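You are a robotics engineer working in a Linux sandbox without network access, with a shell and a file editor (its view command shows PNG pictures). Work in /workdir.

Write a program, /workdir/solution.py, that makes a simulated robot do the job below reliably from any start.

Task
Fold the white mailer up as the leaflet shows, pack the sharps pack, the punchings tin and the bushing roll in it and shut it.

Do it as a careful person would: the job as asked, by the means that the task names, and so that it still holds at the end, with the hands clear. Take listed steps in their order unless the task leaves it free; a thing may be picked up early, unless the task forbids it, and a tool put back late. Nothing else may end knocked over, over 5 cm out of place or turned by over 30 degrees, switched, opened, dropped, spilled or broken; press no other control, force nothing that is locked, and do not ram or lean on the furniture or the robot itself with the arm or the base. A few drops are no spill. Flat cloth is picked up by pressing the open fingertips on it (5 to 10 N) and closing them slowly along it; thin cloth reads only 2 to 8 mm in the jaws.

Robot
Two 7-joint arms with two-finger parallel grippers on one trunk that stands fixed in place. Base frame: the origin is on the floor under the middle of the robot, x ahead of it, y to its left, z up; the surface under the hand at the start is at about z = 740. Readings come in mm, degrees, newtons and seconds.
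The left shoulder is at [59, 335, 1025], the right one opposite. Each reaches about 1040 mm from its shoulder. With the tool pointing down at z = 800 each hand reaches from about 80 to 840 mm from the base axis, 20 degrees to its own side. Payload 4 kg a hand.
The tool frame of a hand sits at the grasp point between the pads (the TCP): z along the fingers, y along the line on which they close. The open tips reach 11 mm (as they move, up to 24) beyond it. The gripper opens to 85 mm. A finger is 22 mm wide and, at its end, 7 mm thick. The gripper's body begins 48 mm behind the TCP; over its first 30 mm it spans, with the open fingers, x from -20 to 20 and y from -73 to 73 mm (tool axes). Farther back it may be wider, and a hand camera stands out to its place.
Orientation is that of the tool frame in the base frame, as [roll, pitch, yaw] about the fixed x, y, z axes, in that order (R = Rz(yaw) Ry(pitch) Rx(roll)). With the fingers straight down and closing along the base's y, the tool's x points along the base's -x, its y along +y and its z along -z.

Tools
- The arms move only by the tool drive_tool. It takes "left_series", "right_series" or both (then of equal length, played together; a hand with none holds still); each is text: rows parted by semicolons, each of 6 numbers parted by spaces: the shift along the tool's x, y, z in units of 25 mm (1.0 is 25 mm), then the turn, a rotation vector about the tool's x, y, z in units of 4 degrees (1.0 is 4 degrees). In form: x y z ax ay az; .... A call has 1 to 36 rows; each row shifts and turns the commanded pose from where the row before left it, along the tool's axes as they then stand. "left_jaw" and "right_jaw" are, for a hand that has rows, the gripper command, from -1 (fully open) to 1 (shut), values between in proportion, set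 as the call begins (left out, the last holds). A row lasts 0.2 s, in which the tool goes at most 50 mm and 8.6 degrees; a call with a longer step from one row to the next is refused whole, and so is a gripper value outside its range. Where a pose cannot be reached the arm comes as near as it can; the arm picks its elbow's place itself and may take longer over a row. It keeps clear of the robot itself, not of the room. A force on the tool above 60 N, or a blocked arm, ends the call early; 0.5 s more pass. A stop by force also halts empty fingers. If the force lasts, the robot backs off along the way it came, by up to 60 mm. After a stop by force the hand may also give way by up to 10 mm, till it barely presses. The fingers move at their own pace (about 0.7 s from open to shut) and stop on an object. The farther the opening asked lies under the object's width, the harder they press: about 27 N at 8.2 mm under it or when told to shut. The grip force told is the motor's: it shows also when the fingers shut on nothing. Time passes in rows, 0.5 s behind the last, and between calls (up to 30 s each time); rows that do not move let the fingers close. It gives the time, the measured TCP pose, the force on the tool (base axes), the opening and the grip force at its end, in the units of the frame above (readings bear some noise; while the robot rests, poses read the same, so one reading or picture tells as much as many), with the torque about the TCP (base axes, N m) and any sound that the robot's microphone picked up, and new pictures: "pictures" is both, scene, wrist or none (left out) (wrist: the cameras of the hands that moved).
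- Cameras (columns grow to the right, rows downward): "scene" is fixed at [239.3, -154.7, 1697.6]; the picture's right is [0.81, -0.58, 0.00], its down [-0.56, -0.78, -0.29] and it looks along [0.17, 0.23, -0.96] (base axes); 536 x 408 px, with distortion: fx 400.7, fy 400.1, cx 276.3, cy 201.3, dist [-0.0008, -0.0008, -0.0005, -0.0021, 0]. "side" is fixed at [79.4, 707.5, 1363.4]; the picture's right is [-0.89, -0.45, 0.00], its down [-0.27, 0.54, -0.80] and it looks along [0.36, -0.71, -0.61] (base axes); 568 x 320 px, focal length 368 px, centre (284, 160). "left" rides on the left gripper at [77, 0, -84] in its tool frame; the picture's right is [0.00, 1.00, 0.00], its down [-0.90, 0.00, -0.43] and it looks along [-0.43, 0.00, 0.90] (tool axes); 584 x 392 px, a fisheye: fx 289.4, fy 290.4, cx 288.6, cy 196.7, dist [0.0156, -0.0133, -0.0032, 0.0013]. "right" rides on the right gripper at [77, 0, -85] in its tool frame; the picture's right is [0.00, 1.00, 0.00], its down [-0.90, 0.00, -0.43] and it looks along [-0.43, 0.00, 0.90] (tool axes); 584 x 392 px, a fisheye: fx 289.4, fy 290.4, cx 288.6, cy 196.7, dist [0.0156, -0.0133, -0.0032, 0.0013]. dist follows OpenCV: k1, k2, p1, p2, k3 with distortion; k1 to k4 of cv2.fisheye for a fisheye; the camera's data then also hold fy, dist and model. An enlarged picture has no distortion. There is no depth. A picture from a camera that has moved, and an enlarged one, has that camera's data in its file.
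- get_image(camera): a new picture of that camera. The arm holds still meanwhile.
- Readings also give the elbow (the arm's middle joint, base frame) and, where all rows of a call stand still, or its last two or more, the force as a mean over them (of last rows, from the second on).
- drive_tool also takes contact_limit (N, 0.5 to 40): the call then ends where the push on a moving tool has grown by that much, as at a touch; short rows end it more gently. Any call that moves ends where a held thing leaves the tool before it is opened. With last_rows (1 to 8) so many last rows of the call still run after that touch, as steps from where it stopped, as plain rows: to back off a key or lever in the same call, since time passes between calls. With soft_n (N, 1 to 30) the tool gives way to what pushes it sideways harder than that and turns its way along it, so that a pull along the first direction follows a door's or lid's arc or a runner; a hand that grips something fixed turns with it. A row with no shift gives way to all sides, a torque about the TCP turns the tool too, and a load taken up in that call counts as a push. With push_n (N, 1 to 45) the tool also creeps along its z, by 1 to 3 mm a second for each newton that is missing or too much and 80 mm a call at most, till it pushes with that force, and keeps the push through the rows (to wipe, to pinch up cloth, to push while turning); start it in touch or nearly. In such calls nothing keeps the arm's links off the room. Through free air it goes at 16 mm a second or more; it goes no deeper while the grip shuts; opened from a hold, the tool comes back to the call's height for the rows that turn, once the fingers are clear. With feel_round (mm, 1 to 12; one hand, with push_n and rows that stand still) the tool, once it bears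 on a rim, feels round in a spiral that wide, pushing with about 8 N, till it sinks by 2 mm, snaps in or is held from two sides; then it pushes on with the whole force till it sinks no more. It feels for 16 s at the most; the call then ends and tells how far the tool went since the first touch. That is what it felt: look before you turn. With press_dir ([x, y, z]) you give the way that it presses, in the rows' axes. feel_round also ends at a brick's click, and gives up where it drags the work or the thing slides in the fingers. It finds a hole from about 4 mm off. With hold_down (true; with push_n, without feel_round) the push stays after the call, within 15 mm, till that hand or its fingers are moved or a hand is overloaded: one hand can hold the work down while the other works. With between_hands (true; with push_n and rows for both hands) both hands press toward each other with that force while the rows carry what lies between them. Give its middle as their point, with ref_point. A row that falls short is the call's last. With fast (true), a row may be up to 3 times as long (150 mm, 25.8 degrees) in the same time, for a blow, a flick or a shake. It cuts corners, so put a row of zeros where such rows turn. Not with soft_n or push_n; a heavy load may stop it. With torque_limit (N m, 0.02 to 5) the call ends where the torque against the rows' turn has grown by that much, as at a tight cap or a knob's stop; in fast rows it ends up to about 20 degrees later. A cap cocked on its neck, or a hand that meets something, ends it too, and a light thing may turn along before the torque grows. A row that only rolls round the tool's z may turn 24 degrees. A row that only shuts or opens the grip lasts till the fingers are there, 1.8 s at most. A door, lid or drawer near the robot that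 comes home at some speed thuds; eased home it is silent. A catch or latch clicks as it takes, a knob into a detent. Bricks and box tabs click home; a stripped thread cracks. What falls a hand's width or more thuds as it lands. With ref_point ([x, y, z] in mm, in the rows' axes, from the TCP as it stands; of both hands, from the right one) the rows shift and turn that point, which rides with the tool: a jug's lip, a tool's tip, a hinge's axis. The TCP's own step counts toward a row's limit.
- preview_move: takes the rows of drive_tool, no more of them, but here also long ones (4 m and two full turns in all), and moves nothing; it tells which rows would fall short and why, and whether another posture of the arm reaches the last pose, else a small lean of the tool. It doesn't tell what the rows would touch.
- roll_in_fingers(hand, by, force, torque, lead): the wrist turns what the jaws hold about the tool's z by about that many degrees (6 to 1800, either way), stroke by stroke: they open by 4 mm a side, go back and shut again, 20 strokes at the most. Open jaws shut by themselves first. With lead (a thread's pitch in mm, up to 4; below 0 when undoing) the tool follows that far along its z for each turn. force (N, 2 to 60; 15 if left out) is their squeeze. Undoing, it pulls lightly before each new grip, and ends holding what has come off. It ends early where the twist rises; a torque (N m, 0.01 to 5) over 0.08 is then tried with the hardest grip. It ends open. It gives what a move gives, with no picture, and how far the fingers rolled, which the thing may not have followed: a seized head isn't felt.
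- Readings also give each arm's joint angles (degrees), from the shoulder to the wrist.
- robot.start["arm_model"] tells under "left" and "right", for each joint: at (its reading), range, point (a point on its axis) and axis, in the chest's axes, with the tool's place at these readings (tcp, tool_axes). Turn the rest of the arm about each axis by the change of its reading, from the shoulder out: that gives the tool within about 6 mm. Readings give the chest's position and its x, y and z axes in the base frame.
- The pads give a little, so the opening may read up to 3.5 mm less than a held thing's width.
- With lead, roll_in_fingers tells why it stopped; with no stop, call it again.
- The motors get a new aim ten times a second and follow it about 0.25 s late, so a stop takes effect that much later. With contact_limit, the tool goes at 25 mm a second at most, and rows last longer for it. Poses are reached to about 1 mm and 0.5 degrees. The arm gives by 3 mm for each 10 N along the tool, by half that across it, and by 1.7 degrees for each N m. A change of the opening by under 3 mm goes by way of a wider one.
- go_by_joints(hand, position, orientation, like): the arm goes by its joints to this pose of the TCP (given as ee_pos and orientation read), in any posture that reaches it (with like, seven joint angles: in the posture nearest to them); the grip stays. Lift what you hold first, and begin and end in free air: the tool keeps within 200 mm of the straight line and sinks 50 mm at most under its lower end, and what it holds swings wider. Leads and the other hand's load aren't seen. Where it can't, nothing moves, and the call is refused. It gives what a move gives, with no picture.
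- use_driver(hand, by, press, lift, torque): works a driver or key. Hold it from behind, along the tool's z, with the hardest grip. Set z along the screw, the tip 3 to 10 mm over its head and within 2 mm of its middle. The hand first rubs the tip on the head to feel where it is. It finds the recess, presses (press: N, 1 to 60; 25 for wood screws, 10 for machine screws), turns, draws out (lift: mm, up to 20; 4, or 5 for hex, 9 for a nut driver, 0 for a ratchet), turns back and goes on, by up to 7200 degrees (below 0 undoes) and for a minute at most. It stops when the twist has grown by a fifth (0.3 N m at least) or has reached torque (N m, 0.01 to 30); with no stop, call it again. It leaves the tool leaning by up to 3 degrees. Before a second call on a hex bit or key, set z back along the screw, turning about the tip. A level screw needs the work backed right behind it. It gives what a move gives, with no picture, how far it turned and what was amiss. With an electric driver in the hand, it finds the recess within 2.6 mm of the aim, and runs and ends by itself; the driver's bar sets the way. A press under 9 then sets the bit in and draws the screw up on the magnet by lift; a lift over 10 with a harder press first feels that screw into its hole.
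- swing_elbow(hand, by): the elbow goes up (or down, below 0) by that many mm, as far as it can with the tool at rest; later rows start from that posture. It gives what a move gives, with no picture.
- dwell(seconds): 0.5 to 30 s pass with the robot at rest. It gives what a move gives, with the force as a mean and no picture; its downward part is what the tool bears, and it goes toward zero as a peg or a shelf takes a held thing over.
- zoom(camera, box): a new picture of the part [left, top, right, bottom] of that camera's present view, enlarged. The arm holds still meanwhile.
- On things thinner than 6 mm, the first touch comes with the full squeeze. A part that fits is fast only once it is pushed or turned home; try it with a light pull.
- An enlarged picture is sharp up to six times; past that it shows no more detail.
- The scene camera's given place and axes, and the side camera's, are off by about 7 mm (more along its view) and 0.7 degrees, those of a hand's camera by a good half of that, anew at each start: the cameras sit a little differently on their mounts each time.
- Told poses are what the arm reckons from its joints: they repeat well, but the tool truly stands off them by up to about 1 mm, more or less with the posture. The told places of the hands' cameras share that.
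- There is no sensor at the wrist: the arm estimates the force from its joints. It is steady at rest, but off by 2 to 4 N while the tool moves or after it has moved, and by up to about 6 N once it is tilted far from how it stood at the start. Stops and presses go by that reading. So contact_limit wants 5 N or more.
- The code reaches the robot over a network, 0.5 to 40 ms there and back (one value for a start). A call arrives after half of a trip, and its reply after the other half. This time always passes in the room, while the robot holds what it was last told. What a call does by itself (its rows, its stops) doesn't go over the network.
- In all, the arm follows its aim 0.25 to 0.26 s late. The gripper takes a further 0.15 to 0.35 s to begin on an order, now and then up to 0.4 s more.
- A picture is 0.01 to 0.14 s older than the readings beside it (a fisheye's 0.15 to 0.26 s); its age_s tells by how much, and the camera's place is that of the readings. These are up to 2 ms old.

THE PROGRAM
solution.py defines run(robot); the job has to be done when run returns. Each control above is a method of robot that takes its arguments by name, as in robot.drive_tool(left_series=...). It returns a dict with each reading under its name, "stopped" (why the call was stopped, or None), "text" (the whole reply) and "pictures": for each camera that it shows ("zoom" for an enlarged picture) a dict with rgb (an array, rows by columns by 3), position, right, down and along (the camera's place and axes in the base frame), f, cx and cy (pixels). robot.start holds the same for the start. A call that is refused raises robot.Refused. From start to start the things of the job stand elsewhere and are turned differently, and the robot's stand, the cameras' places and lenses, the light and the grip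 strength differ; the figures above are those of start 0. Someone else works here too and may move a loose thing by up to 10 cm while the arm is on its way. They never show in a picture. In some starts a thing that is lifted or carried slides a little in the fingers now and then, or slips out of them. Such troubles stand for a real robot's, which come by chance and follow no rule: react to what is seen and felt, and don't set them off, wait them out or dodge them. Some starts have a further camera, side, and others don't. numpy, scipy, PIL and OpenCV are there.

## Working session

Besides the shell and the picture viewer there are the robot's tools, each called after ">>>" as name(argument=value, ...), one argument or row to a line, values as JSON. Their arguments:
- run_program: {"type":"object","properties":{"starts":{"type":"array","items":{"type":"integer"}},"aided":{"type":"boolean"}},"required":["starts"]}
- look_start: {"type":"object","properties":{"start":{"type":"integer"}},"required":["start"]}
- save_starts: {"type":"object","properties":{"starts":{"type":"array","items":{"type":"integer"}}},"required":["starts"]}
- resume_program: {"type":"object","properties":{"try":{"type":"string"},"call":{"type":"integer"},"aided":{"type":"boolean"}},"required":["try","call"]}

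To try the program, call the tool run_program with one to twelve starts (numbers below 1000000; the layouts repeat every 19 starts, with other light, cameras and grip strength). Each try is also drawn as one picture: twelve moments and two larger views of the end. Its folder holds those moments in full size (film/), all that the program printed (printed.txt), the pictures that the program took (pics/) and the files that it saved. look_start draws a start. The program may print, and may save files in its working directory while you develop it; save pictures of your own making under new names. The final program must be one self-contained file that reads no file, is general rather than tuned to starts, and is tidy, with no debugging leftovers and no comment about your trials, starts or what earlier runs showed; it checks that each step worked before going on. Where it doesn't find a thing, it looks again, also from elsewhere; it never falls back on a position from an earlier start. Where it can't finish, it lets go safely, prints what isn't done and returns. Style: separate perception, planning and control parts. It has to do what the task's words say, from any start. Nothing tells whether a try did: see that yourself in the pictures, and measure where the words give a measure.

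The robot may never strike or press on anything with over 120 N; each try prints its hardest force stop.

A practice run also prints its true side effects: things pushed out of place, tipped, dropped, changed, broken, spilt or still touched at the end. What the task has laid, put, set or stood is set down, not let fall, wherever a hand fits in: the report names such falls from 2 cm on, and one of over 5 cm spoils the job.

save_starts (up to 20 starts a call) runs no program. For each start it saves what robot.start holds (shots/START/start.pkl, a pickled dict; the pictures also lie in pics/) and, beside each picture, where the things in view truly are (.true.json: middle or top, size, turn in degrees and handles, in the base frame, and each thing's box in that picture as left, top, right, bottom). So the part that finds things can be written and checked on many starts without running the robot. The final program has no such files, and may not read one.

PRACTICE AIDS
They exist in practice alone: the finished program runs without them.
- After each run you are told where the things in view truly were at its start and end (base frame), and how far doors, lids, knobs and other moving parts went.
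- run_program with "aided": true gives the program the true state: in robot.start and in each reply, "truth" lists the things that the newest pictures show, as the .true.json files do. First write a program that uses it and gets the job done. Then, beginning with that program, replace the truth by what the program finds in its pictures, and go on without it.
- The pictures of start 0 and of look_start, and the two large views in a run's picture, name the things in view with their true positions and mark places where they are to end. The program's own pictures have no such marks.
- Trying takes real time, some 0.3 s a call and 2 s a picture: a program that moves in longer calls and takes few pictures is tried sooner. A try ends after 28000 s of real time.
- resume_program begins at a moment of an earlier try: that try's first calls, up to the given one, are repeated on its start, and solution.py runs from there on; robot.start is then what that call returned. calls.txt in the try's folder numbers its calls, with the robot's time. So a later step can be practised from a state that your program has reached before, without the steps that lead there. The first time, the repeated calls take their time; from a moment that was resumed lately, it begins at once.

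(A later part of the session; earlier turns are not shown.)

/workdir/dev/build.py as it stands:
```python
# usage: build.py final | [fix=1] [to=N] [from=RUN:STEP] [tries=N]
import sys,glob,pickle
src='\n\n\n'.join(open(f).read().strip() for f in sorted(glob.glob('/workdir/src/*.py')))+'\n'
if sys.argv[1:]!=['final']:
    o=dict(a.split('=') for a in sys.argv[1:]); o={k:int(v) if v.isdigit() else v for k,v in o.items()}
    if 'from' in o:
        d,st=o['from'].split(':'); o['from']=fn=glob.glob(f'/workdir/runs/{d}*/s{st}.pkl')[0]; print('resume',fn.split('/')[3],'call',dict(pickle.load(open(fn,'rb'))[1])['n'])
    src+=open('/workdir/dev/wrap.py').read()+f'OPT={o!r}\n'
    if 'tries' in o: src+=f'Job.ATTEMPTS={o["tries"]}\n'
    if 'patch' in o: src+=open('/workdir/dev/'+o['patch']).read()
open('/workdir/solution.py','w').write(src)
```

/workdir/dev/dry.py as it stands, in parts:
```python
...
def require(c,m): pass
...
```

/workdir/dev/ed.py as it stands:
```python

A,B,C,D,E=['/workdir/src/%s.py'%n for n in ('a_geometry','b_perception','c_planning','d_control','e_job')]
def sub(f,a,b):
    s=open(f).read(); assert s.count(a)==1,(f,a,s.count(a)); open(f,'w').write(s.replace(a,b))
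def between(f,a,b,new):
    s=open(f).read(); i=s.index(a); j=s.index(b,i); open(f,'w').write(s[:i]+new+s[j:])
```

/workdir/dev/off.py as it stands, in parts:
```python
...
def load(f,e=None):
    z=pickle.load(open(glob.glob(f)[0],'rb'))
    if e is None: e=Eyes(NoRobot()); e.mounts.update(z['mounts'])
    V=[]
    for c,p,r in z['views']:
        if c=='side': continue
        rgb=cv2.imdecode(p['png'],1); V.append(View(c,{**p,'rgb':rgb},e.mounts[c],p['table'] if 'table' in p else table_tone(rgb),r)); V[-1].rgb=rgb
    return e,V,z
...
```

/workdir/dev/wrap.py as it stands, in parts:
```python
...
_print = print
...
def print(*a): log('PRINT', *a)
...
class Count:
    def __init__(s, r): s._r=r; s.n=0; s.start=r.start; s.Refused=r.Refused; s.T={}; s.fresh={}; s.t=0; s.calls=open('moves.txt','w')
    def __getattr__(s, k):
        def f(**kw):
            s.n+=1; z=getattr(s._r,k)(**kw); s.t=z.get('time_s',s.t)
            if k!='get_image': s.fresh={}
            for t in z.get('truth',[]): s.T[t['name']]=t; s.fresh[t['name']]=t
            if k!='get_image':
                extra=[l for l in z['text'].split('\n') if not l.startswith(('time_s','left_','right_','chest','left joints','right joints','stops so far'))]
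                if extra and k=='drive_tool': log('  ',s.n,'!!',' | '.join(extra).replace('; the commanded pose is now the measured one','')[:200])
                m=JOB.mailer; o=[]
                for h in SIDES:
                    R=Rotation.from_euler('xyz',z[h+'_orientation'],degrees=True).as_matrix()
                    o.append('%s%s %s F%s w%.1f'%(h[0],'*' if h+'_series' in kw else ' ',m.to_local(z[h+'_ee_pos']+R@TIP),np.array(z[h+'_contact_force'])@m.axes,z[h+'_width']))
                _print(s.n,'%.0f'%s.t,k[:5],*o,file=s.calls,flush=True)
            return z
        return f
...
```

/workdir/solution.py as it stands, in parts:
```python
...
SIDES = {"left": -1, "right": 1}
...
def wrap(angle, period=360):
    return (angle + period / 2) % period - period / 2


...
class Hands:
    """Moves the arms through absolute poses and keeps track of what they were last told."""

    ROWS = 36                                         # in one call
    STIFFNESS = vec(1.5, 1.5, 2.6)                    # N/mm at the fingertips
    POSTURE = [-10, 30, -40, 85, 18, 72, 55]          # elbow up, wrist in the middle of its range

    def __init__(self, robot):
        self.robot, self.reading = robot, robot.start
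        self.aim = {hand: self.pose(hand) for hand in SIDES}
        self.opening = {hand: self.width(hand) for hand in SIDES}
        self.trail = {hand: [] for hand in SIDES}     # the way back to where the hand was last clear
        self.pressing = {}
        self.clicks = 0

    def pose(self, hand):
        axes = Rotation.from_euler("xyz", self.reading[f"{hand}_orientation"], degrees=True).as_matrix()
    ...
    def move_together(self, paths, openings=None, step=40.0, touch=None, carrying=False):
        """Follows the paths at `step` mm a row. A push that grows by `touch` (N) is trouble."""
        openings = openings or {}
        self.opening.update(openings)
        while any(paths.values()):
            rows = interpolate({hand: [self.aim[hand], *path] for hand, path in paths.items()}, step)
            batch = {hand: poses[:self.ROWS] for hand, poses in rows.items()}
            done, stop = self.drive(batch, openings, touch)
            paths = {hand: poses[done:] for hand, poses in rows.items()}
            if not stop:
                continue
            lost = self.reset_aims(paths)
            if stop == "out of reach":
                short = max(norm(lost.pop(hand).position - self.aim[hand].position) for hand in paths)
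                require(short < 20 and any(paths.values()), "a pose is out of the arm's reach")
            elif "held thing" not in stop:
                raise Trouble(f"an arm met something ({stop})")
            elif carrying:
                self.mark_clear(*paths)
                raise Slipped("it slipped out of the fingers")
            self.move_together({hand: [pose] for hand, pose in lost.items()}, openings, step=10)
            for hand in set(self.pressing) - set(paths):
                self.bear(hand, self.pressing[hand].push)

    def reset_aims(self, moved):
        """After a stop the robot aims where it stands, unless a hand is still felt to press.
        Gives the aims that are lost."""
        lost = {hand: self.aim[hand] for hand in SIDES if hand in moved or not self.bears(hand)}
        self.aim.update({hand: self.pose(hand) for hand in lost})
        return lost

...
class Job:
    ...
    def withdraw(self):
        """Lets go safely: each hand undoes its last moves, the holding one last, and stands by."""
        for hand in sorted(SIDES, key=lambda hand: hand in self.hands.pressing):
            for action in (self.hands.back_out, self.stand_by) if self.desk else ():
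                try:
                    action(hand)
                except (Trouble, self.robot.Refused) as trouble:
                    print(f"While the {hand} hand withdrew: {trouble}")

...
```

View /workdir/runs/059_start202/film/01_544s.png

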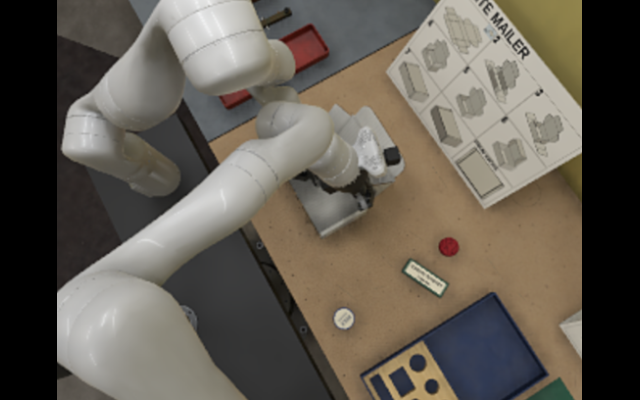

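```bash
cd /workdir && cp -r src dev/src_059 && cat > /tmp/e1.py <<'EOF'
exec(open('/workdir/dev/ed.py').read())
sub(D,'''    ROWS = 36                                         # in one call
''','''    ROWS = 36                                         # in one call
    STOPS = 12                                        # that are got over, before it counts as trouble
''')
sub(D,'''        self.clicks = 0

    def pose''','''        self.clicks = self.stops = 0

    def pose''')
sub(D,'''            lost = self.reset_aims(paths)
''','''            lost = self.reset_aims(paths)
            self.stops += 1
            require(self.stops <= self.STOPS, f"an arm keeps stopping ({stop})")
''')
sub(E,'''            try:
                step()
''','''            try:
                self.hands.stops = 0
                step()
''')
sub(E,'''                try:
                    action(hand)
''','''                try:
                    self.hands.stops = 0
                    action(hand)
''')
W='/workdir/dev/wrap.py'
sub(W,"s.n+=1; z=getattr(s._r,k)(**kw)","assert s.n<OPT.get('cap',900); s.n+=1; z=getattr(s._r,k)(**kw)")
sub(W,"                _print(s.n,'%.0f'%s.t,k[:5],*o,file=s.calls,flush=True)","                _print(s.n,'%.0f'%s.t,k[:5],*o,file=s.calls,flush=True)\n                _print(s.n,*[x for h in SIDES for x in (h[0]+('*' if h+'_series' in kw else ' '),np.round(z[h+'_joint angles']).astype(int),np.round(z[h+'_elbow']).astype(int))],file=s.joints,flush=True)")
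sub(W,"s.calls=open('moves.txt','w')","s.calls=open('moves.txt','w'); s.joints=open('joints.txt','w')")
sub(W,"''.strip()" if False else "[:200])","[:400])")
EOF
python /tmp/e1.py && python dev/build.py final && cp solution.py dev/solution_bounded.py && python dev/dry.py 9 2>&1 | tail -3; grep -c '!!' runs/057*/log.txt; grep -h '!!' runs/057_start0/log.txt | cut -c1-160; grep -h "out of reach" runs/05[3-7]*/log.txt | cut -c1-260 | head; python - <<'EOF'
import pickle
s=pickle.load(open('/workdir/shots/1900/start.pkl','rb'))
print([k for k in s]); 
for j in s['arm_model']['right']['joints'] if 'joints' in s['arm_model']['right'] else s['arm_model']['right'].items(): print(j)
EOF
python dev/build.py to=13 save=0
```

```text
{'sharps pack': Spot(xy=array([ 0., 33.]), yaw=180.0), 'punchings tin': Spot(xy=array([-49., -18.]), yaw=180.0), 'bushing roll': Spot(xy=array([305., -50.]), yaw=90.0)}
{'sharps pack': Spot(xy=array([ 0., 33.]), yaw=180.0), 'punchings tin': Spot(xy=array([-49., -18.]), yaw=180.0), 'bushing roll': Spot(xy=array([ 22., -16.]), yaw=180.0)}
9 t 583.1999999999991 pics 150
runs/057_start0/log.txt:12
runs/057_start1/log.txt:11
runs/057_start13/log.txt:11
runs/057_start14/log.txt:9
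runs/057_start4/log.txt:7
runs/057_start5/log.txt:14
runs/057_start7/log.txt:10
   205 !! stopped in row 1 (left hand): the held thing left the tool
   210 !! stopped in row 1 (left hand): the held thing left the tool
   213 !! stopped in row 1 (left hand): the held thing left the tool
   219 !! heard: click, click
   267 !! stopped in row 1 (right hand): the held thing left the tool
   270 !! stopped in row 1 (right hand): the held thing left the tool
   273 !! stopped in row 1 (right hand): the held thing left the tool
   285 !! heard: click, click
   407 !! stopped in row 3 (left hand): the held thing left the tool
   478 !! stopped in row 3 (left hand): the held thing left the tool
   545 !! stopped in row 4 (right hand): the held thing left the tool
   551 !! stopped in row 3 (left hand): the held thing left the tool
   393 !! right hand out of reach, approached as far as the arm can: row 2 (row 2: joint 4 at its end (1 is at the shoulder); short by 8.0 mm and 1.0 degrees)
   125 !! left hand out of reach, approached as far as the arm can: row 7 (row 7: joint 4 at its end (1 is at the shoulder); short by 12.0 mm and 0.0 degrees)
   128 !! left hand out of reach, approached as far as the arm can: row 7 (row 7: joint 4 at its end (1 is at the shoulder); short by 12.0 mm and 0.0 degrees)
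['stopped', 'text', 'time_s', 'left_ee_pos', 'left_orientation', 'left_contact_force', 'left_moment', 'left_width', 'left_gripper_force', 'left_joint angles', 'left_elbow', 'right_ee_pos', 'right_orientation', 'right_contact_force', 'right_moment', 'right_width', 'right_gripper_force', 'right_joint angles', 'right_elbow', 'chest position', 'chest axes', 'pictures', 'arm_model']
('at', [-10.65, 31.04, -48.79, 77.63, 23.09, 81.34, 142.61])
('range', [[-175.0, 175.0], [-126.0, 126.0], [-175.0, 175.0], [2.0, 145.0], [-175.0, 175.0], [-117.0, 117.0], [-175.0, 175.0]])
('point', [[60.0, -330.0, -128.4], [59.0, -335.3, 0.0], [164.4, -361.6, 180.3], [267.8, -376.8, 363.0], [428.4, -246.8, 334.6], [511.6, -183.1, 318.9], [511.8, -182.8, 151.4]])
('axis', [[0.0, 0.0, 1.0], [0.1848, 0.9828, 0.0], [-0.5067, 0.0953, -0.8568], [-0.5118, 0.7666, 0.3879], [-0.7862, -0.5999, 0.1482], [-0.6066, 0.795, 0.0001], [-0.0019, -0.0015, 1.0]])
('slides', [False, False, False, False, False, False, False])
('tcp', [512.0, -182.5, 9.4])
('tool_axes', [[-1.0, 0.0008, -0.0019], [0.0008, 1.0, 0.0015], [0.0019, 0.0015, -1.0]])
```

```bash
cd /workdir && sed -i 's/    STOPS = 12 /    STOPS = 20 /' src/d_control.py && python dev/build.py to=13 save=0
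```

```text
(no output)
```

>>> run_program(
  starts=[202,12,31],
  aided=true,
)

```text
start 202: the program ran to its end; ended at 645 s after 419 calls; force stops 0; side effects: none; picture: runs/060_start202/film.png
truly, at the start (base frame, mm): white mailer middle [359.0, 120.0, 741.0], turned -109.0 degrees; sharps pack middle [478.0, -191.0, 748.0], turned -65.0 degrees; white mailer inside top [363.0, 119.0, 743.0], turned -109.0 degrees; punchings tin middle [273.0, -175.0, 749.0], turned -165.0 degrees; bushing roll middle [564.0, -161.0, 748.0], turned -14.0 degrees; white mailer left lid wing middle [559.0, 161.0, 741.0], turned to 0.0 degrees (shut 90.0, open 0.0); white mailer left back ear middle [478.0, 202.0, 741.0], turned to 0.0 degrees (shut 90.0, open 0.0); white mailer lid middle [524.0, 64.0, 741.0], turned to -0.0 degrees (shut 90.0, open 0.0); white mailer back wall middle [443.0, 92.0, 741.0], turned to -0.0 degrees (shut 90.0, open 0.0); white mailer tuck flap middle [603.0, 37.0, 741.0], turned to -0.0 degrees (shut 90.0, open 0.0); white mailer left outer wall middle [398.0, 236.0, 741.0], turned to -0.0 degrees (shut 90.0, open 0.0); leaflet middle [777.0, 83.0, 873.0], turned -88.0 degrees; white mailer left wall top middle [409.0, 267.0, 741.0], turned to 0.0 degrees (shut 90.0, open 0.0); white mailer left inner wall middle [419.0, 297.0, 741.0], turned to 0.0 degrees (shut 90.0, open 0.0); white mailer right lid wing middle [492.0, -34.0, 741.0], turned to 0.0 degrees (shut 90.0, open 0.0); white mailer right back ear middle [404.0, -18.0, 741.0], turned to 0.0 degrees (shut 90.0, open 0.0)
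truly, at the end (base frame, mm): white mailer middle [377.0, 100.0, 741.0], turned -90.0 degrees; sharps pack middle [409.0, 100.0, 751.0], turned -90.0 degrees; white mailer inside top [381.0, 100.0, 743.0], turned -90.0 degrees; punchings tin middle [273.0, -175.0, 749.0], turned -165.0 degrees; bushing roll middle [564.0, -161.0, 748.0], turned -14.0 degrees; white mailer left wall top middle [377.0, 190.0, 799.0], turned to 92.6 degrees (shut 90.0, open 0.0); white mailer right wall top middle [377.0, 10.0, 800.0], turned to 90.1 degrees (shut 90.0, open 0.0); white mailer right front ear middle [343.0, 10.0, 770.0], turned to 89.5 degrees (shut 90.0, open 0.0); white mailer left outer wall middle [377.0, 193.0, 771.0], turned to 89.5 degrees (shut 90.0, open 0.0); white mailer right outer wall middle [377.0, 6.0, 771.0], turned to 89.5 degrees (shut 90.0, open 0.0); white mailer left front ear middle [342.0, 190.0, 770.0], turned to 89.5 degrees (shut 90.0, open 0.0); white mailer right inner wall middle [377.0, 13.0, 771.0], turned to 89.1 degrees (shut 90.0, open 0.0); white mailer left inner wall middle [377.0, 186.0, 771.0], turned to 86.7 degrees (shut 90.0, open 0.0); white mailer left back ear middle [411.0, 190.0, 771.0], turned to 89.5 degrees (shut 90.0, open 0.0); white mailer right back ear middle [412.0, 10.0, 771.0], turned to 89.5 degrees (shut 90.0, open 0.0); white mailer left lid wing middle [455.0, 180.0, 860.0], turned to 95.8 degrees (shut 90.0, open 0.0)
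truly, parts that move: white mailer left lid wing turns from 90 (shut) to 0 (open) degrees: 0 at the start, 0 to 164.4 on the way, 95.8 at the end; white mailer left back ear turns from 90 (shut) to 0 (open) degrees: 0 at the start, -31.9 to 155 on the way, 89.5 at the end; white mailer lid turns from 90 (shut) to 0 (open) degrees: -0 at the start, -62 to -0 on the way, -29.5 at the end; white mailer back wall turns from 90 (shut) to 0 (open) degrees: -0 at the start, -0 to 155.3 on the way, 85.8 at the end; white mailer tuck flap turns from 90 (shut) to 0 (open) degrees: -0 at the start, -0 to 48.8 on the way, 48.8 at the end; white mailer left outer wall turns from 90 (shut) to 0 (open) degrees: -0 at the start, -0 to 90.4 on the way, 89.5 at the end; white mailer left wall top turns from 90 (shut) to 0 (open) degrees: 0 at the start, -0.8 to 99.5 on the way, 92.6 at the end; white mailer left inner wall turns from 90 (shut) to 0 (open) degrees: 0 at the start, 0 to 110.5 on the way, 86.7 at the end

start 12: the program ran to its end; ended at 633 s after 414 calls; force stops 0; side effects: none; picture: runs/060_start12/film.png
truly, at the start (base frame, mm): white mailer middle [359.0, 120.0, 741.0], turned -109.0 degrees; sharps pack middle [478.0, -191.0, 748.0], turned -65.0 degrees; white mailer inside top [363.0, 119.0, 743.0], turned -109.0 degrees; punchings tin middle [273.0, -175.0, 749.0], turned -165.0 degrees; bushing roll middle [564.0, -161.0, 748.0], turned -14.0 degrees; white mailer right lid wing middle [492.0, -34.0, 741.0], turned to 0.0 degrees (shut 90.0, open 0.0); white mailer left outer wall middle [398.0, 236.0, 741.0], turned to -0.0 degrees (shut 90.0, open 0.0); white mailer left back ear middle [478.0, 202.0, 741.0], turned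 to 0.0 degrees (shut 90.0, open 0.0); white mailer left wall top middle [409.0, 267.0, 741.0], turned to 0.0 degrees (shut 90.0, open 0.0); white mailer back wall middle [443.0, 92.0, 741.0], turned to -0.0 degrees (shut 90.0, open 0.0); white mailer left inner wall middle [419.0, 297.0, 741.0], turned to 0.0 degrees (shut 90.0, open 0.0); care kit case middle [417.0, -395.0, 754.0], turned -90.0 degrees; white mailer right back ear middle [404.0, -18.0, 741.0], turned to 0.0 degrees (shut 90.0, open 0.0); white mailer left front ear middle [314.0, 258.0, 741.0], turned to -0.0 degrees (shut 90.0, open 0.0); white mailer left lid wing middle [559.0, 161.0, 741.0], turned to 0.0 degrees (shut 90.0, open 0.0); white mailer front wall middle [276.0, 148.0, 741.0], turned to 0.0 degrees (shut 90.0, open 0.0)
truly, at the end (base frame, mm): white mailer middle [385.0, 107.0, 741.0], turned -91.0 degrees; sharps pack middle [414.0, 105.0, 751.0], turned -91.0 degrees; white mailer inside top [389.0, 107.0, 743.0], turned -91.0 degrees; punchings tin middle [273.0, -175.0, 749.0], turned -165.0 degrees; bushing roll middle [564.0, -161.0, 748.0], turned -14.0 degrees; white mailer right wall top middle [383.0, 17.0, 800.0], turned to 88.8 degrees (shut 90.0, open 0.0); white mailer left wall top middle [386.0, 197.0, 799.0], turned to 90.7 degrees (shut 90.0, open 0.0); white mailer right outer wall middle [383.0, 13.0, 771.0], turned to 89.5 degrees (shut 90.0, open 0.0); white mailer right front ear middle [350.0, 17.0, 770.0], turned to 89.5 degrees (shut 90.0, open 0.0); white mailer left front ear middle [353.0, 198.0, 770.0], turned to 89.5 degrees (shut 90.0, open 0.0); white mailer left outer wall middle [386.0, 201.0, 771.0], turned to 89.5 degrees (shut 90.0, open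 0.0); white mailer right inner wall middle [383.0, 21.0, 771.0], turned to 90.5 degrees (shut 90.0, open 0.0); white mailer left inner wall middle [386.0, 193.0, 771.0], turned to 88.6 degrees (shut 90.0, open 0.0); white mailer right lid wing middle [457.0, 26.0, 860.0], turned to 96.0 degrees (shut 90.0, open 0.0); white mailer right back ear middle [416.0, 16.0, 769.0], turned to 89.5 degrees (shut 90.0, open 0.0); white mailer left lid wing middle [460.0, 186.0, 860.0], turned to 94.3 degrees (shut 90.0, open 0.0)
truly, parts that move: white mailer right lid wing turns from 90 (shut) to 0 (open) degrees: 0 at the start, 0 to 164.7 on the way, 96 at the end; white mailer left outer wall turns from 90 (shut) to 0 (open) degrees: -0 at the start, -0 to 90.5 on the way, 89.5 at the end; white mailer left back ear turns from 90 (shut) to 0 (open) degrees: 0 at the start, -38.2 to 157.9 on the way, 89.5 at the end; white mailer left wall top turns from 90 (shut) to 0 (open) degrees: 0 at the start, -0.7 to 99.7 on the way, 90.7 at the end; white mailer back wall turns from 90 (shut) to 0 (open) degrees: -0 at the start, -0 to 158.2 on the way, 89.5 at the end; white mailer left inner wall turns from 90 (shut) to 0 (open) degrees: 0 at the start, 0 to 109.7 on the way, 88.6 at the end; white mailer right back ear turns from 90 (shut) to 0 (open) degrees: 0 at the start, -69.5 to 156.8 on the way, 89.5 at the end; white mailer left front ear turns from 90 (shut) to 0 (open) degrees: -0 at the start, -44.5 to 158.7 on the way, 89.5 at the end

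start 31: the program ran to its end; ended at 639 s after 412 calls; force stops 0; side effects: none; picture: runs/060_start31/film.png
truly, at the start (base frame, mm): white mailer middle [359.0, 120.0, 741.0], turned -109.0 degrees; sharps pack middle [478.0, -191.0, 748.0], turned -65.0 degrees; white mailer inside top [363.0, 119.0, 743.0], turned -109.0 degrees; punchings tin middle [273.0, -175.0, 749.0], turned -165.0 degrees; bushing roll middle [564.0, -161.0, 748.0], turned -14.0 degrees; white mailer left back ear middle [478.0, 202.0, 741.0], turned to 0.0 degrees (shut 90.0, open 0.0); white mailer left lid wing middle [559.0, 161.0, 741.0], turned to 0.0 degrees (shut 90.0, open 0.0); white mailer left outer wall middle [398.0, 236.0, 741.0], turned to -0.0 degrees (shut 90.0, open 0.0); white mailer left wall top middle [409.0, 267.0, 741.0], turned to 0.0 degrees (shut 90.0, open 0.0); white mailer left inner wall middle [419.0, 297.0, 741.0], turned to 0.0 degrees (shut 90.0, open 0.0); white mailer back wall middle [443.0, 92.0, 741.0], turned to -0.0 degrees (shut 90.0, open 0.0); white mailer lid middle [524.0, 64.0, 741.0], turned to -0.0 degrees (shut 90.0, open 0.0); white mailer left front ear middle [314.0, 258.0, 741.0], turned to -0.0 degrees (shut 90.0, open 0.0); white mailer tuck flap middle [603.0, 37.0, 741.0], turned to -0.0 degrees (shut 90.0, open 0.0); care kit case middle [417.0, -395.0, 754.0], turned -90.0 degrees; leaflet middle [777.0, 83.0, 873.0], turned -88.0 degrees
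truly, at the end (base frame, mm): white mailer middle [381.0, 102.0, 741.0], turned -91.0 degrees; sharps pack middle [413.0, 100.0, 751.0], turned -92.0 degrees; white mailer inside top [385.0, 102.0, 743.0], turned -91.0 degrees; punchings tin middle [273.0, -175.0, 749.0], turned -165.0 degrees; bushing roll middle [564.0, -161.0, 748.0], turned -14.0 degrees; white mailer right wall top middle [379.0, 12.0, 799.0], turned to 93.0 degrees (shut 90.0, open 0.0); white mailer left wall top middle [384.0, 192.0, 800.0], turned to 90.1 degrees (shut 90.0, open 0.0); white mailer right outer wall middle [379.0, 8.0, 771.0], turned to 89.5 degrees (shut 90.0, open 0.0); white mailer right front ear middle [346.0, 13.0, 769.0], turned to 89.5 degrees (shut 90.0, open 0.0); white mailer left front ear middle [351.0, 193.0, 769.0], turned to 89.5 degrees (shut 90.0, open 0.0); white mailer left outer wall middle [384.0, 196.0, 771.0], turned to 89.5 degrees (shut 90.0, open 0.0); white mailer right inner wall middle [379.0, 16.0, 771.0], turned to 86.2 degrees (shut 90.0, open 0.0); white mailer left inner wall middle [384.0, 188.0, 771.0], turned to 89.2 degrees (shut 90.0, open 0.0); white mailer right lid wing middle [455.0, 20.0, 860.0], turned to 95.6 degrees (shut 90.0, open 0.0); white mailer right back ear middle [413.0, 11.0, 770.0], turned to 89.5 degrees (shut 90.0, open 0.0); white mailer left back ear middle [417.0, 191.0, 770.0], turned to 89.5 degrees (shut 90.0, open 0.0)
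truly, parts that move: white mailer left back ear turns from 90 (shut) to 0 (open) degrees: 0 at the start, -38.8 to 156.6 on the way, 89.5 at the end; white mailer left lid wing turns from 90 (shut) to 0 (open) degrees: 0 at the start, 0 to 164.3 on the way, 95.8 at the end; white mailer left outer wall turns from 90 (shut) to 0 (open) degrees: -0 at the start, -0 to 90.5 on the way, 89.5 at the end; white mailer left wall top turns from 90 (shut) to 0 (open) degrees: 0 at the start, -0.6 to 99.6 on the way, 90.1 at the end; white mailer left inner wall turns from 90 (shut) to 0 (open) degrees: 0 at the start, 0 to 109.5 on the way, 89.2 at the end; white mailer back wall turns from 90 (shut) to 0 (open) degrees: -0 at the start, -0 to 158.5 on the way, 88.3 at the end; white mailer lid turns from 90 (shut) to 0 (open) degrees: -0 at the start, -65.9 to -0 on the way, -32.4 at the end; white mailer left front ear turns from 90 (shut) to 0 (open) degrees: -0 at the start, -48.7 to 160.5 on the way, 89.5 at the end
```

```bash
cd /workdir; for s in 202 12 31; do echo == $s; grep -h "out of reach\|PRINT\|^==" runs/060_start$s/log.txt | cut -c1-260 | grep -B1 "out of\|PRINT" ; done; python - <<'EOF'
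import re,glob,numpy as np
rng=np.array([[-175.0, 175.0], [-126.0, 126.0], [-175.0, 175.0], [2.0, 145.0], [-175.0, 175.0], [-117.0, 117.0], [-175.0, 175.0]])
for s in (202,):
    steps=[int(l.split()[3]) for l in open(f'runs/060_start{s}/log.txt') if l.startswith('   ->')]
    print(steps)
    last={}
    for l in open(f'runs/060_start{s}/joints.txt'):
        v=list(map(int,re.findall(r'-?\d+',l))); n=v[0]
        for h,q,e in (('l',v[1:8],v[8:11]),('r',v[11:18],v[18:21])):
            m=np.minimum(q-rng[:,0],rng[:,1]-q)
            if m.min()<7 and (h not in last or np.abs(np.subtract(q,last[h])).max()>4): print(n,'step',np.searchsorted(steps,n),h,q,e); last[h]=q
EOF
```

```text
== 202
== 12
== 31
[10, 39, 65, 112, 135, 147, 171, 183, 230, 294, 312, 342, 353, 419]
17 step 1 l [8, 32, -11, 139, 32, 11, 42] [280, 306, 1383]
187 step 8 l [0, 31, -19, 142, 49, 13, 115] [275, 335, 1387]
```

```bash
cd /workdir && awk '{d=$2-p; p=$2; if ($1>=270 && $1<=330) printf "%s:%.1f:%s ",$1,d,substr($4,1,3)}' runs/059_start202/calls.txt; echo; echo; awk '{d=$2-p; p=$2; if ($1>=1490 && $1<=1510 || $1>=1586 && $1<=1606) printf "%s:%.1f:%s ",$1,d,substr($4,1,3)}' runs/059_start202/calls.txt; echo; echo;  awk '{d=$2-p; p=$2; if ($1>=290 && $1<=315|| $1>=388 && $1<=402) printf "%s:%.1f:%s ",$1,d,substr($4,1,3)}' runs/060_start202/calls.txt; echo; awk '$1>=290 && $1<=402' runs/060_start202/joints.txt | tr -s ' '
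```

```text
270:1.1:dri 271:0.9:dri 272:1.0:dri 273:0.7:dri 274:0.7:dri 275:1.3:dri 276:1.0:dri 277:0.9:dri 278:0.7:dri 279:1.8:dri 280:1.2:dri 281:1.1:dri 282:0.8:dri 283:1.7:dri 284:1.0:dri 285:1.3:dri 286:0.7:dri 287:1.1:dri 288:0.7:dri 289:0.9:dri 290:3.9:dri 291:1.0:dwe 292:0.0:get 293:0.1:get 294:1.9:dwe 295:0.0:get 296:1.8:dri 297:1.6:dri 298:1.7:dri 299:3.6:dri 300:0.7:dri 301:0.7:dri 302:0.7:dri 303:0.7:dri 304:0.7:dri 305:0.7:dri 306:0.7:dri 307:0.7:dri 308:0.7:dri 309:0.8:dri 310:0.7:dri 311:0.7:dri 312:0.7:dri 313:0.7:dri 314:0.7:dri 315:0.7:dri 316:0.7:dri 317:0.7:dri 318:0.7:dri 319:0.7:dri 320:0.7:dri 321:0.7:dri 322:0.7:dri 323:0.7:dri 324:0.7:dri 325:0.8:dri 326:0.7:dri 327:0.7:dri 328:0.7:dri 329:0.7:dri 330:0.7:dri 

1490:0.7:dri 1491:0.7:dri 1492:0.8:dri 1493:0.7:dri 1494:0.7:dri 1495:0.7:dri 1496:0.7:dri 1497:0.7:dri 1498:2.3:dri 1499:1.8:dri 1500:0.9:dri 1501:2.3:dri 1502:2.5:dri 1503:1.4:dri 1504:4.5:dwe 1505:1.5:dri 1506:2.3:dri 1507:2.6:dri 1508:1.0:dwe 1509:0.0:get 1510:0.1:get 1586:2.9:dri 1587:1.0:dwe 1588:0.0:get 1589:0.1:get 1590:1.1:dwe 1591:0.0:get 1592:0.0:get 1593:0.0:get 1594:8.6:dri 1595:0.7:dri 1596:0.7:dri 1597:0.7:dri 1598:0.7:dri 1599:0.9:dri 1600:0.7:dri 1601:0.7:dri 1602:0.7:dri 1603:0.7:dri 1604:0.7:dri 1605:0.7:dri 1606:0.7:dri 

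290:0.9:dri 291:3.9:dri 292:1.0:dwe 293:0.0:get 294:0.0:get 295:2.2:dwe 296:0.0:get 297:2.0:dri 298:2.3:dri 299:1.9:dri 300:5.6:dri 301:1.3:dri 302:0.9:dri 303:2.5:dri 304:2.5:dri 305:1.3:dri 306:4.5:dwe 307:1.3:dri 308:2.3:dri 309:2.5:dri 310:1.0:dwe 311:0.0:get 312:0.0:get 313:1.9:dri 314:2.4:dri 315:1.7:dri 388:1.0:dwe 389:0.0:get 390:0.0:get 391:0.9:dri 392:3.1:dri 393:1.8:dri 394:0.7:dri 395:1.3:dri 396:0.7:dri 397:1.3:dri 398:1.0:dwe 399:0.0:get 400:0.1:get 401:1.2:dwe 402:0.0:get 
290 l [-22 50 -42 130 8 4 76] [ 352 458 1299] r* [ 19 46 -46 98 40 54 99] [ 344 -238 1322]
291 l [-22 50 -42 130 8 4 76] [ 352 458 1299] r* [-39 47 -63 134 -4 10 83] [ 288 -528 1318]
292 l [-22 50 -42 130 8 4 76] [ 352 458 1299] r [-39 47 -63 134 -4 11 83] [ 288 -528 1318]
295 l [-22 50 -42 130 8 4 75] [ 352 458 1299] r [-39 47 -63 134 -4 11 83] [ 288 -528 1318]
297 l [-22 50 -42 130 8 4 75] [ 352 458 1299] r* [-26 63 -54 79 -10 68 67] [ 393 -500 1218]
298 l [-22 50 -42 130 8 4 75] [ 352 458 1299] r* [-20 67 -53 86 -10 54 68] [ 418 -470 1197]
299 l [-22 50 -42 130 8 4 75] [ 352 458 1299] r* [-20 67 -53 86 -10 54 68] [ 417 -471 1197]
300 l [-22 50 -42 130 8 5 76] [ 353 458 1299] r* [ 13 28 -22 114 -19 16 12] [ 249 -294 1399]
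301 l [-22 50 -42 130 8 5 76] [ 353 458 1299] r* [ 14 28 -22 114 -19 18 12] [ 250 -290 1398]
302 l [-22 50 -42 130 8 5 76] [ 353 458 1298] r* [ 9 20 -23 114 -20 26 13] [ 197 -315 1422]
303 l [-22 50 -42 130 8 5 76] [ 353 458 1298] r* [-24 66 -53 88 -10 56 70] [ 407 -495 1197]
304 l [-22 50 -42 130 8 5 76] [ 353 458 1299] r* [-15 67 -53 85 -11 51 65] [ 432 -436 1192]
305 l [-22 50 -42 130 8 5 76] [ 353 458 1299] r* [-15 67 -53 85 -11 51 65] [ 431 -436 1192]
306 l [-22 50 -42 130 8 5 76] [ 353 458 1299] r [-15 67 -53 85 -11 51 65] [ 431 -437 1192]
307 l [-22 50 -42 130 8 5 76] [ 353 458 1299] r* [-15 67 -53 85 -11 51 65] [ 431 -437 1192]
308 l [-22 50 -42 130 8 5 76] [ 353 458 1299] r* [-27 65 -53 90 -9 57 70] [ 396 -509 1204]
309 l [-22 50 -42 130 8 5 76] [ 353 458 1299] r* [-40 47 -63 134 -2 11 82] [ 286 -531 1317]
310 l [-22 50 -42 130 8 5 76] [ 353 458 1299] r [-40 47 -63 134 -2 11 82] [ 286 -531 1317]
313 l* [-22 49 -42 129 8 6 75] [ 351 455 1303] r [-40 47 -63 134 -2 11 82] [ 287 -531 1317]
314 l* [-74 52 -65 124 8 42 99] [ 139 649 1288] r [-40 47 -63 134 -2 11 82] [ 287 -531 1317]
315 l [-74 52 -65 124 8 42 99] [ 140 648 1288] r* [ 14 38 -35 113 -9 15 59] [ 308 -275 1360]
316 l [-74 52 -65 124 8 42 99] [ 140 648 1288] r [ 14 38 -35 113 -9 15 59] [ 308 -276 1360]
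319 l [-74 52 -65 124 8 42 99] [ 140 648 1288] r* [ 14 40 -34 114 -8 12 59] [ 318 -270 1352]
320 l [-74 52 -65 124 8 42 99] [ 140 648 1288] r* [ 16 48 -32 115 -6 3 60] [ 363 -251 1306]
321 l [-74 52 -65 124 8 42 99] [ 140 648 1288] r* [ 16 49 -32 115 -5 2 61] [ 366 -251 1303]
322 l [-74 52 -65 124 8 42 99] [ 140 648 1288] r* [ 15 49 -33 116 -5 0 61] [ 368 -254 1301]
323 l [-74 52 -65 124 8 42 99] [ 140 648 1288] r* [ 15 49 -33 116 -5 0 61] [ 368 -253 1301]
324 l [-74 52 -65 124 8 42 99] [ 140 648 1288] r* [ 15 49 -33 117 -5 -1 61] [ 368 -253 1301]
325 l [-74 52 -65 124 8 42 99] [ 140 648 1288] r [ 15 49 -33 117 -5 -1 61] [ 368 -253 1301]
327 l* [-44 65 -54 72 -3 86 77] [ 328 600 1206] r [ 15 49 -33 117 -5 -1 61] [ 368 -253 1301]
328 l* [-42 66 -53 85 -3 70 77] [ 342 591 1197] r [ 15 49 -33 117 -5 -1 61] [ 368 -253 1301]
329 l* [-42 66 -53 86 -3 70 77] [ 341 591 1199] r [ 15 49 -33 117 -5 -1 61] [ 368 -253 1301]
330 l* [-36 28 -44 124 -17 21 38] [ 211 447 1400] r [ 15 49 -33 117 -5 -1 61] [ 368 -253 1301]
331 l* [-35 27 -44 124 -17 21 38] [ 211 445 1401] r [ 15 49 -33 117 -5 -1 61] [ 368 -253 1301]
332 l* [-46 19 -50 122 -20 34 42] [ 147 432 1424] r [ 15 49 -33 117 -5 -1 61] [ 368 -253 1301]
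333 l* [-44 67 -51 84 -3 74 79] [ 331 604 1195] r [ 15 49 -33 117 -5 -1 61] [ 368 -253 1301]
334 l* [-37 66 -53 88 -6 65 75] [ 360 567 1200] r [ 15 49 -33 117 -5 -1 61] [ 368 -253 1301]
335 l* [-37 66 -53 88 -6 65 75] [ 360 567 1200] r [ 15 49 -33 117 -5 -1 61] [ 368 -253 1301]
336 l [-37 66 -53 88 -6 65 75] [ 360 567 1200] r [ 15 49 -33 117 -5 -1 61] [ 368 -253 1301]
337 l* [-37 66 -53 88 -6 65 75] [ 360 567 1200] r [ 15 49 -33 117 -5 -1 61] [ 368 -253 1301]
338 l* [-46 66 -51 85 -3 76 80] [ 318 611 1202] r [ 15 49 -33 117 -5 -1 61] [ 368 -253 1301]
339 l* [-74 51 -63 124 6 42 102] [ 141 643 1294] r [ 15 49 -33 117 -5 -1 61] [ 368 -253 1301]
340 l [-74 51 -63 124 6 42 102] [ 142 643 1294] r [ 15 49 -33 117 -5 -1 61] [ 368 -253 1301]
343 l* [-39 65 -57 73 -13 79 71] [ 351 576 1205] r [ 15 49 -33 117 -5 -1 61] [ 368 -253 1301]
344 l* [-35 66 -57 82 -14 66 72] [ 368 558 1198] r [ 15 49 -33 117 -5 -1 61] [ 368 -253 1301]
345 l* [-35 67 -57 82 -14 66 73] [ 370 557 1196] r [ 15 49 -33 117 -5 -1 61] [ 368 -253 1301]
346 l* [-53 64 -73 114 -3 25 105] [ 279 635 1215] r [ 15 49 -33 117 -5 -1 61] [ 368 -253 1301]
347 l* [-53 64 -73 115 -3 24 104] [ 279 635 1215] r [ 15 49 -33 117 -5 -1 61] [ 368 -253 1301]
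348 l* [-65 61 -78 111 -3 39 105] [ 203 666 1235] r [ 15 49 -33 117 -5 -1 61] [ 368 -253 1301]
349 l [-65 61 -78 112 -3 39 105] [ 203 666 1234] r* [ 16 48 -32 115 -5 3 60] [ 363 -251 1306]
350 l* [-74 51 -64 124 6 41 101] [ 141 644 1294] r* [-40 46 -63 134 -3 11 82] [ 284 -531 1319]
351 l [-74 51 -64 124 6 42 101] [ 142 643 1294] r [-40 46 -63 134 -3 11 82] [ 284 -530 1319]
354 l [-74 51 -64 124 6 42 101] [ 142 643 1294] r [-40 46 -63 134 -3 11 82] [ 284 -530 1319]
357 l [-74 51 -64 124 6 42 101] [ 142 643 1294] r [-40 46 -63 134 -3 11 82] [ 284 -530 1319]
361 l [-74 51 -64 124 6 42 101] [ 142 643 1294] r* [ -5 34 -34 102 24 51 74] [ 290 -356 1376]
362 l [-74 51 -64 124 6 42 101] [ 142 643 1294] r [ -5 34 -34 102 24 51 74] [ 290 -356 1376]
364 l [-74 51 -64 124 6 42 101] [ 142 643 1294] r* [ -2 40 -30 106 29 42 70] [ 327 -344 1349]
365 l [-74 51 -64 124 6 42 101] [ 142 643 1294] r [ -2 40 -30 106 29 42 70] [ 327 -344 1350]
367 l [-74 51 -64 124 6 42 101] [ 142 643 1294] r* [ 0 44 -26 107 32 36 67] [ 351 -334 1329]
368 l [-74 51 -64 124 6 42 101] [ 142 643 1294] r* [ 0 44 -26 107 32 36 67] [ 351 -333 1329]
369 l [-74 51 -64 124 6 42 101] [ 142 643 1294] r* [ 26 34 -20 119 23 30 28] [ 275 -234 1374]
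370 l [-74 51 -64 124 6 42 101] [ 142 643 1294] r* [ 22 29 -24 117 19 38 31] [ 249 -259 1394]
371 l [-74 51 -64 124 6 42 101] [ 142 643 1294] r [ 22 29 -24 117 19 38 31] [ 249 -259 1394]
374 l [-74 51 -64 124 6 42 101] [ 142 643 1294] r* [ 41 45 -22 84 19 55 22] [ 286 -142 1326]
375 l [-74 51 -64 124 6 42 101] [ 142 643 1294] r* [ 42 50 -20 86 21 47 20] [ 302 -120 1298]
376 l [-74 51 -64 124 6 42 101] [ 142 643 1294] r* [ 42 50 -20 87 21 47 20] [ 303 -120 1296]
377 l [-74 51 -64 124 6 42 101] [ 142 643 1294] r* [ 42 50 -20 87 21 47 20] [ 303 -120 1296]
378 l [-74 51 -64 124 6 42 101] [ 142 643 1294] r* [ 41 45 -22 84 19 54 22] [ 287 -142 1325]
379 l [-74 51 -64 124 6 42 101] [ 142 644 1293] r* [-41 48 -65 134 5 11 74] [ 287 -537 1313]
380 l [-74 51 -64 124 6 42 101] [ 142 643 1294] r [-41 48 -65 134 5 11 74] [ 288 -537 1312]
383 l [-74 51 -64 124 6 42 101] [ 142 643 1294] r [-41 48 -65 134 5 11 74] [ 288 -537 1312]
387 l* [ 10 15 4 123 -26 43 -78] [ 169 315 1431] r [-41 48 -65 134 5 11 74] [ 288 -537 1312]
388 l [ 10 15 4 123 -26 43 -78] [ 169 315 1431] r [-41 48 -65 134 5 11 74] [ 288 -537 1312]
391 l* [ 10 17 4 125 -27 40 -75] [ 182 314 1427] r [-41 48 -65 134 5 11 74] [ 288 -537 1312]
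392 l* [ 6 26 -1 129 -36 27 -65] [ 247 316 1402] r [-41 48 -65 134 5 11 74] [ 288 -537 1312]
393 l* [ 4 28 -3 129 -37 26 -63] [ 255 320 1397] r [-41 48 -65 134 5 11 74] [ 288 -537 1312]
394 l* [ 4 28 -3 130 -38 25 -63] [ 254 321 1398] r [-41 48 -65 134 5 11 74] [ 288 -537 1312]
395 l* [ 5 27 -3 130 -38 25 -63] [ 253 320 1399] r [-41 48 -65 134 5 11 74] [ 288 -537 1312]
396 l* [ 4 27 -3 130 -38 25 -63] [ 253 321 1399] r [-41 48 -65 134 5 11 74] [ 288 -537 1312]
397 l [ 4 27 -3 130 -38 25 -63] [ 253 321 1399] r* [-40 48 -65 134 5 11 74] [ 288 -537 1312]
398 l [ 4 27 -3 130 -38 25 -62] [ 253 321 1399] r [-40 48 -65 134 5 11 74] [ 288 -537 1312]
401 l [ 4 27 -3 130 -38 24 -62] [ 253 321 1399] r [-40 48 -65 134 5 11 74] [ 288 -537 1312]
```

```bash
cd /workdir && cat > solution.py <<'EOF'
def run(robot):
    print(robot.start["text"])
EOF
```

```text
(no output)
```

>>> resume_program(
  try="059_start202",
  call=301,
)

```text
start 202: the program ran to its end; ended at 461 s after 0 calls; force stops 0; side effects: spares mailer is still touched; spares mailer right dust is still touched; picture: runs/061_start202/film.png
truly, at the start (base frame, mm): white mailer middle [359.0, 120.0, 741.0], turned -109.0 degrees; sharps pack middle [478.0, -191.0, 748.0], turned -65.0 degrees; white mailer inside top [363.0, 119.0, 743.0], turned -109.0 degrees; punchings tin middle [273.0, -175.0, 749.0], turned -165.0 degrees; bushing roll middle [564.0, -161.0, 748.0], turned -14.0 degrees; white mailer left lid wing middle [559.0, 161.0, 741.0], turned to 0.0 degrees (shut 90.0, open 0.0); white mailer left back ear middle [478.0, 202.0, 741.0], turned to 0.0 degrees (shut 90.0, open 0.0); white mailer lid middle [524.0, 64.0, 741.0], turned to -0.0 degrees (shut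 90.0, open 0.0); white mailer back wall middle [443.0, 92.0, 741.0], turned to -0.0 degrees (shut 90.0, open 0.0); white mailer tuck flap middle [603.0, 37.0, 741.0], turned to -0.0 degrees (shut 90.0, open 0.0); white mailer left outer wall middle [398.0, 236.0, 741.0], turned to -0.0 degrees (shut 90.0, open 0.0); leaflet middle [777.0, 83.0, 873.0], turned -88.0 degrees; white mailer left wall top middle [409.0, 267.0, 741.0], turned to 0.0 degrees (shut 90.0, open 0.0); white mailer left inner wall middle [419.0, 297.0, 741.0], turned to 0.0 degrees (shut 90.0, open 0.0); white mailer right lid wing middle [492.0, -34.0, 741.0], turned to 0.0 degrees (shut 90.0, open 0.0); white mailer right back ear middle [404.0, -18.0, 741.0], turned to 0.0 degrees (shut 90.0, open 0.0)
truly, at the end (base frame, mm): white mailer middle [379.0, 98.0, 741.0], turned -90.0 degrees; sharps pack middle [478.0, -191.0, 748.0], turned -65.0 degrees; white mailer inside top [383.0, 98.0, 743.0], turned -90.0 degrees; punchings tin middle [273.0, -175.0, 749.0], turned -165.0 degrees; bushing roll middle [564.0, -161.0, 748.0], turned -14.0 degrees; white mailer right lid wing middle [454.0, 23.0, 860.0], turned to 108.1 degrees (shut 90.0, open 0.0); white mailer left inner wall middle [379.0, 185.0, 771.0], turned to 87.5 degrees (shut 90.0, open 0.0); white mailer left outer wall middle [379.0, 192.0, 771.0], turned to 89.5 degrees (shut 90.0, open 0.0); white mailer left wall top middle [379.0, 189.0, 799.0], turned to 91.8 degrees (shut 90.0, open 0.0); white mailer left back ear middle [414.0, 188.0, 771.0], turned to 89.5 degrees (shut 90.0, open 0.0); white mailer left front ear middle [345.0, 189.0, 770.0], turned to 89.5 degrees (shut 90.0, open 0.0); white mailer back wall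 middle [440.0, 98.0, 771.0], turned to 86.4 degrees (shut 90.0, open 0.0); white mailer front wall middle [319.0, 99.0, 770.0], turned to 87.7 degrees (shut 90.0, open 0.0); white mailer lid middle [472.0, 98.0, 848.0], turned to -28.0 degrees (shut 90.0, open 0.0); white mailer tuck flap middle [515.0, 98.0, 919.0], turned to 0.2 degrees (shut 90.0, open 0.0); white mailer right wall top middle [378.0, 8.0, 799.0], turned to 92.9 degrees (shut 90.0, open 0.0)
truly, parts that move: white mailer left lid wing turns from 90 (shut) to 0 (open) degrees: 0 at the start, 0 to 0.3 on the way, 0.3 at the end; white mailer left back ear turns from 90 (shut) to 0 (open) degrees: 0 at the start, -33.6 to 155.9 on the way, 89.5 at the end; white mailer lid turns from 90 (shut) to 0 (open) degrees: -0 at the start, -62.8 to -0 on the way, -28 at the end; white mailer back wall turns from 90 (shut) to 0 (open) degrees: -0 at the start, -0 to 156.1 on the way, 86.4 at the end; white mailer tuck flap turns from 90 (shut) to 0 (open) degrees: -0 at the start, -0 to 0.3 on the way, 0.2 at the end; white mailer left outer wall turns from 90 (shut) to 0 (open) degrees: -0 at the start, -0 to 90.4 on the way, 89.5 at the end; white mailer left wall top turns from 90 (shut) to 0 (open) degrees: 0 at the start, -1.7 to 99.1 on the way, 91.8 at the end; white mailer left inner wall turns from 90 (shut) to 0 (open) degrees: 0 at the start, 0 to 109.7 on the way, 87.5 at the end
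time_s: 461.2
left_ee_pos: [379.6, 131.6, 768.2]
left_orientation: [-179.4, -30.6, -90.8]
left_contact_force: [-0.3, 2.7, 30.2]
left_moment: [-0.03, 0.18, 0.1]
left_width: 0.0
left_gripper_force: 31.8
left_joint angles: [31.8, 44.6, 34.2, 131.5, 92.9, -53.7, -13.7]
left_elbow: [316.1, 177.8, 1322.0]
right_ee_pos: [447.8, 31.0, 895.0]
right_orientation: [170.4, -21.3, -12.4]
right_contact_force: [-2.0, -2.5, 2.9]
right_moment: [0.17, 0.19, 0.34]
right_width: 3.1
right_gripper_force: 36.6
right_joint angles: [83.0, 45.2, 47.9, 86.4, -10.3, 56.9, -54.6]
right_elbow: [104.1, -31.0, 1318.0]
right hand out of reach, approached as far as the arm can: row 1 (row 1: the arm would meet the other arm; short by 5.0 mm and 6.0 degrees)
right joints allow a turn about the tool's z of: [0.0, -270.0]
chest position: [-0.5, -0.1, 1024.8]
chest axes: [[1.0, 0.0, 0.0005], [0.0, 1.0, 0.0001], [-0.0005, -0.0001, 1.0]]
```

```bash
cd /workdir && python dev/build.py final
```

```text
(no output)
```

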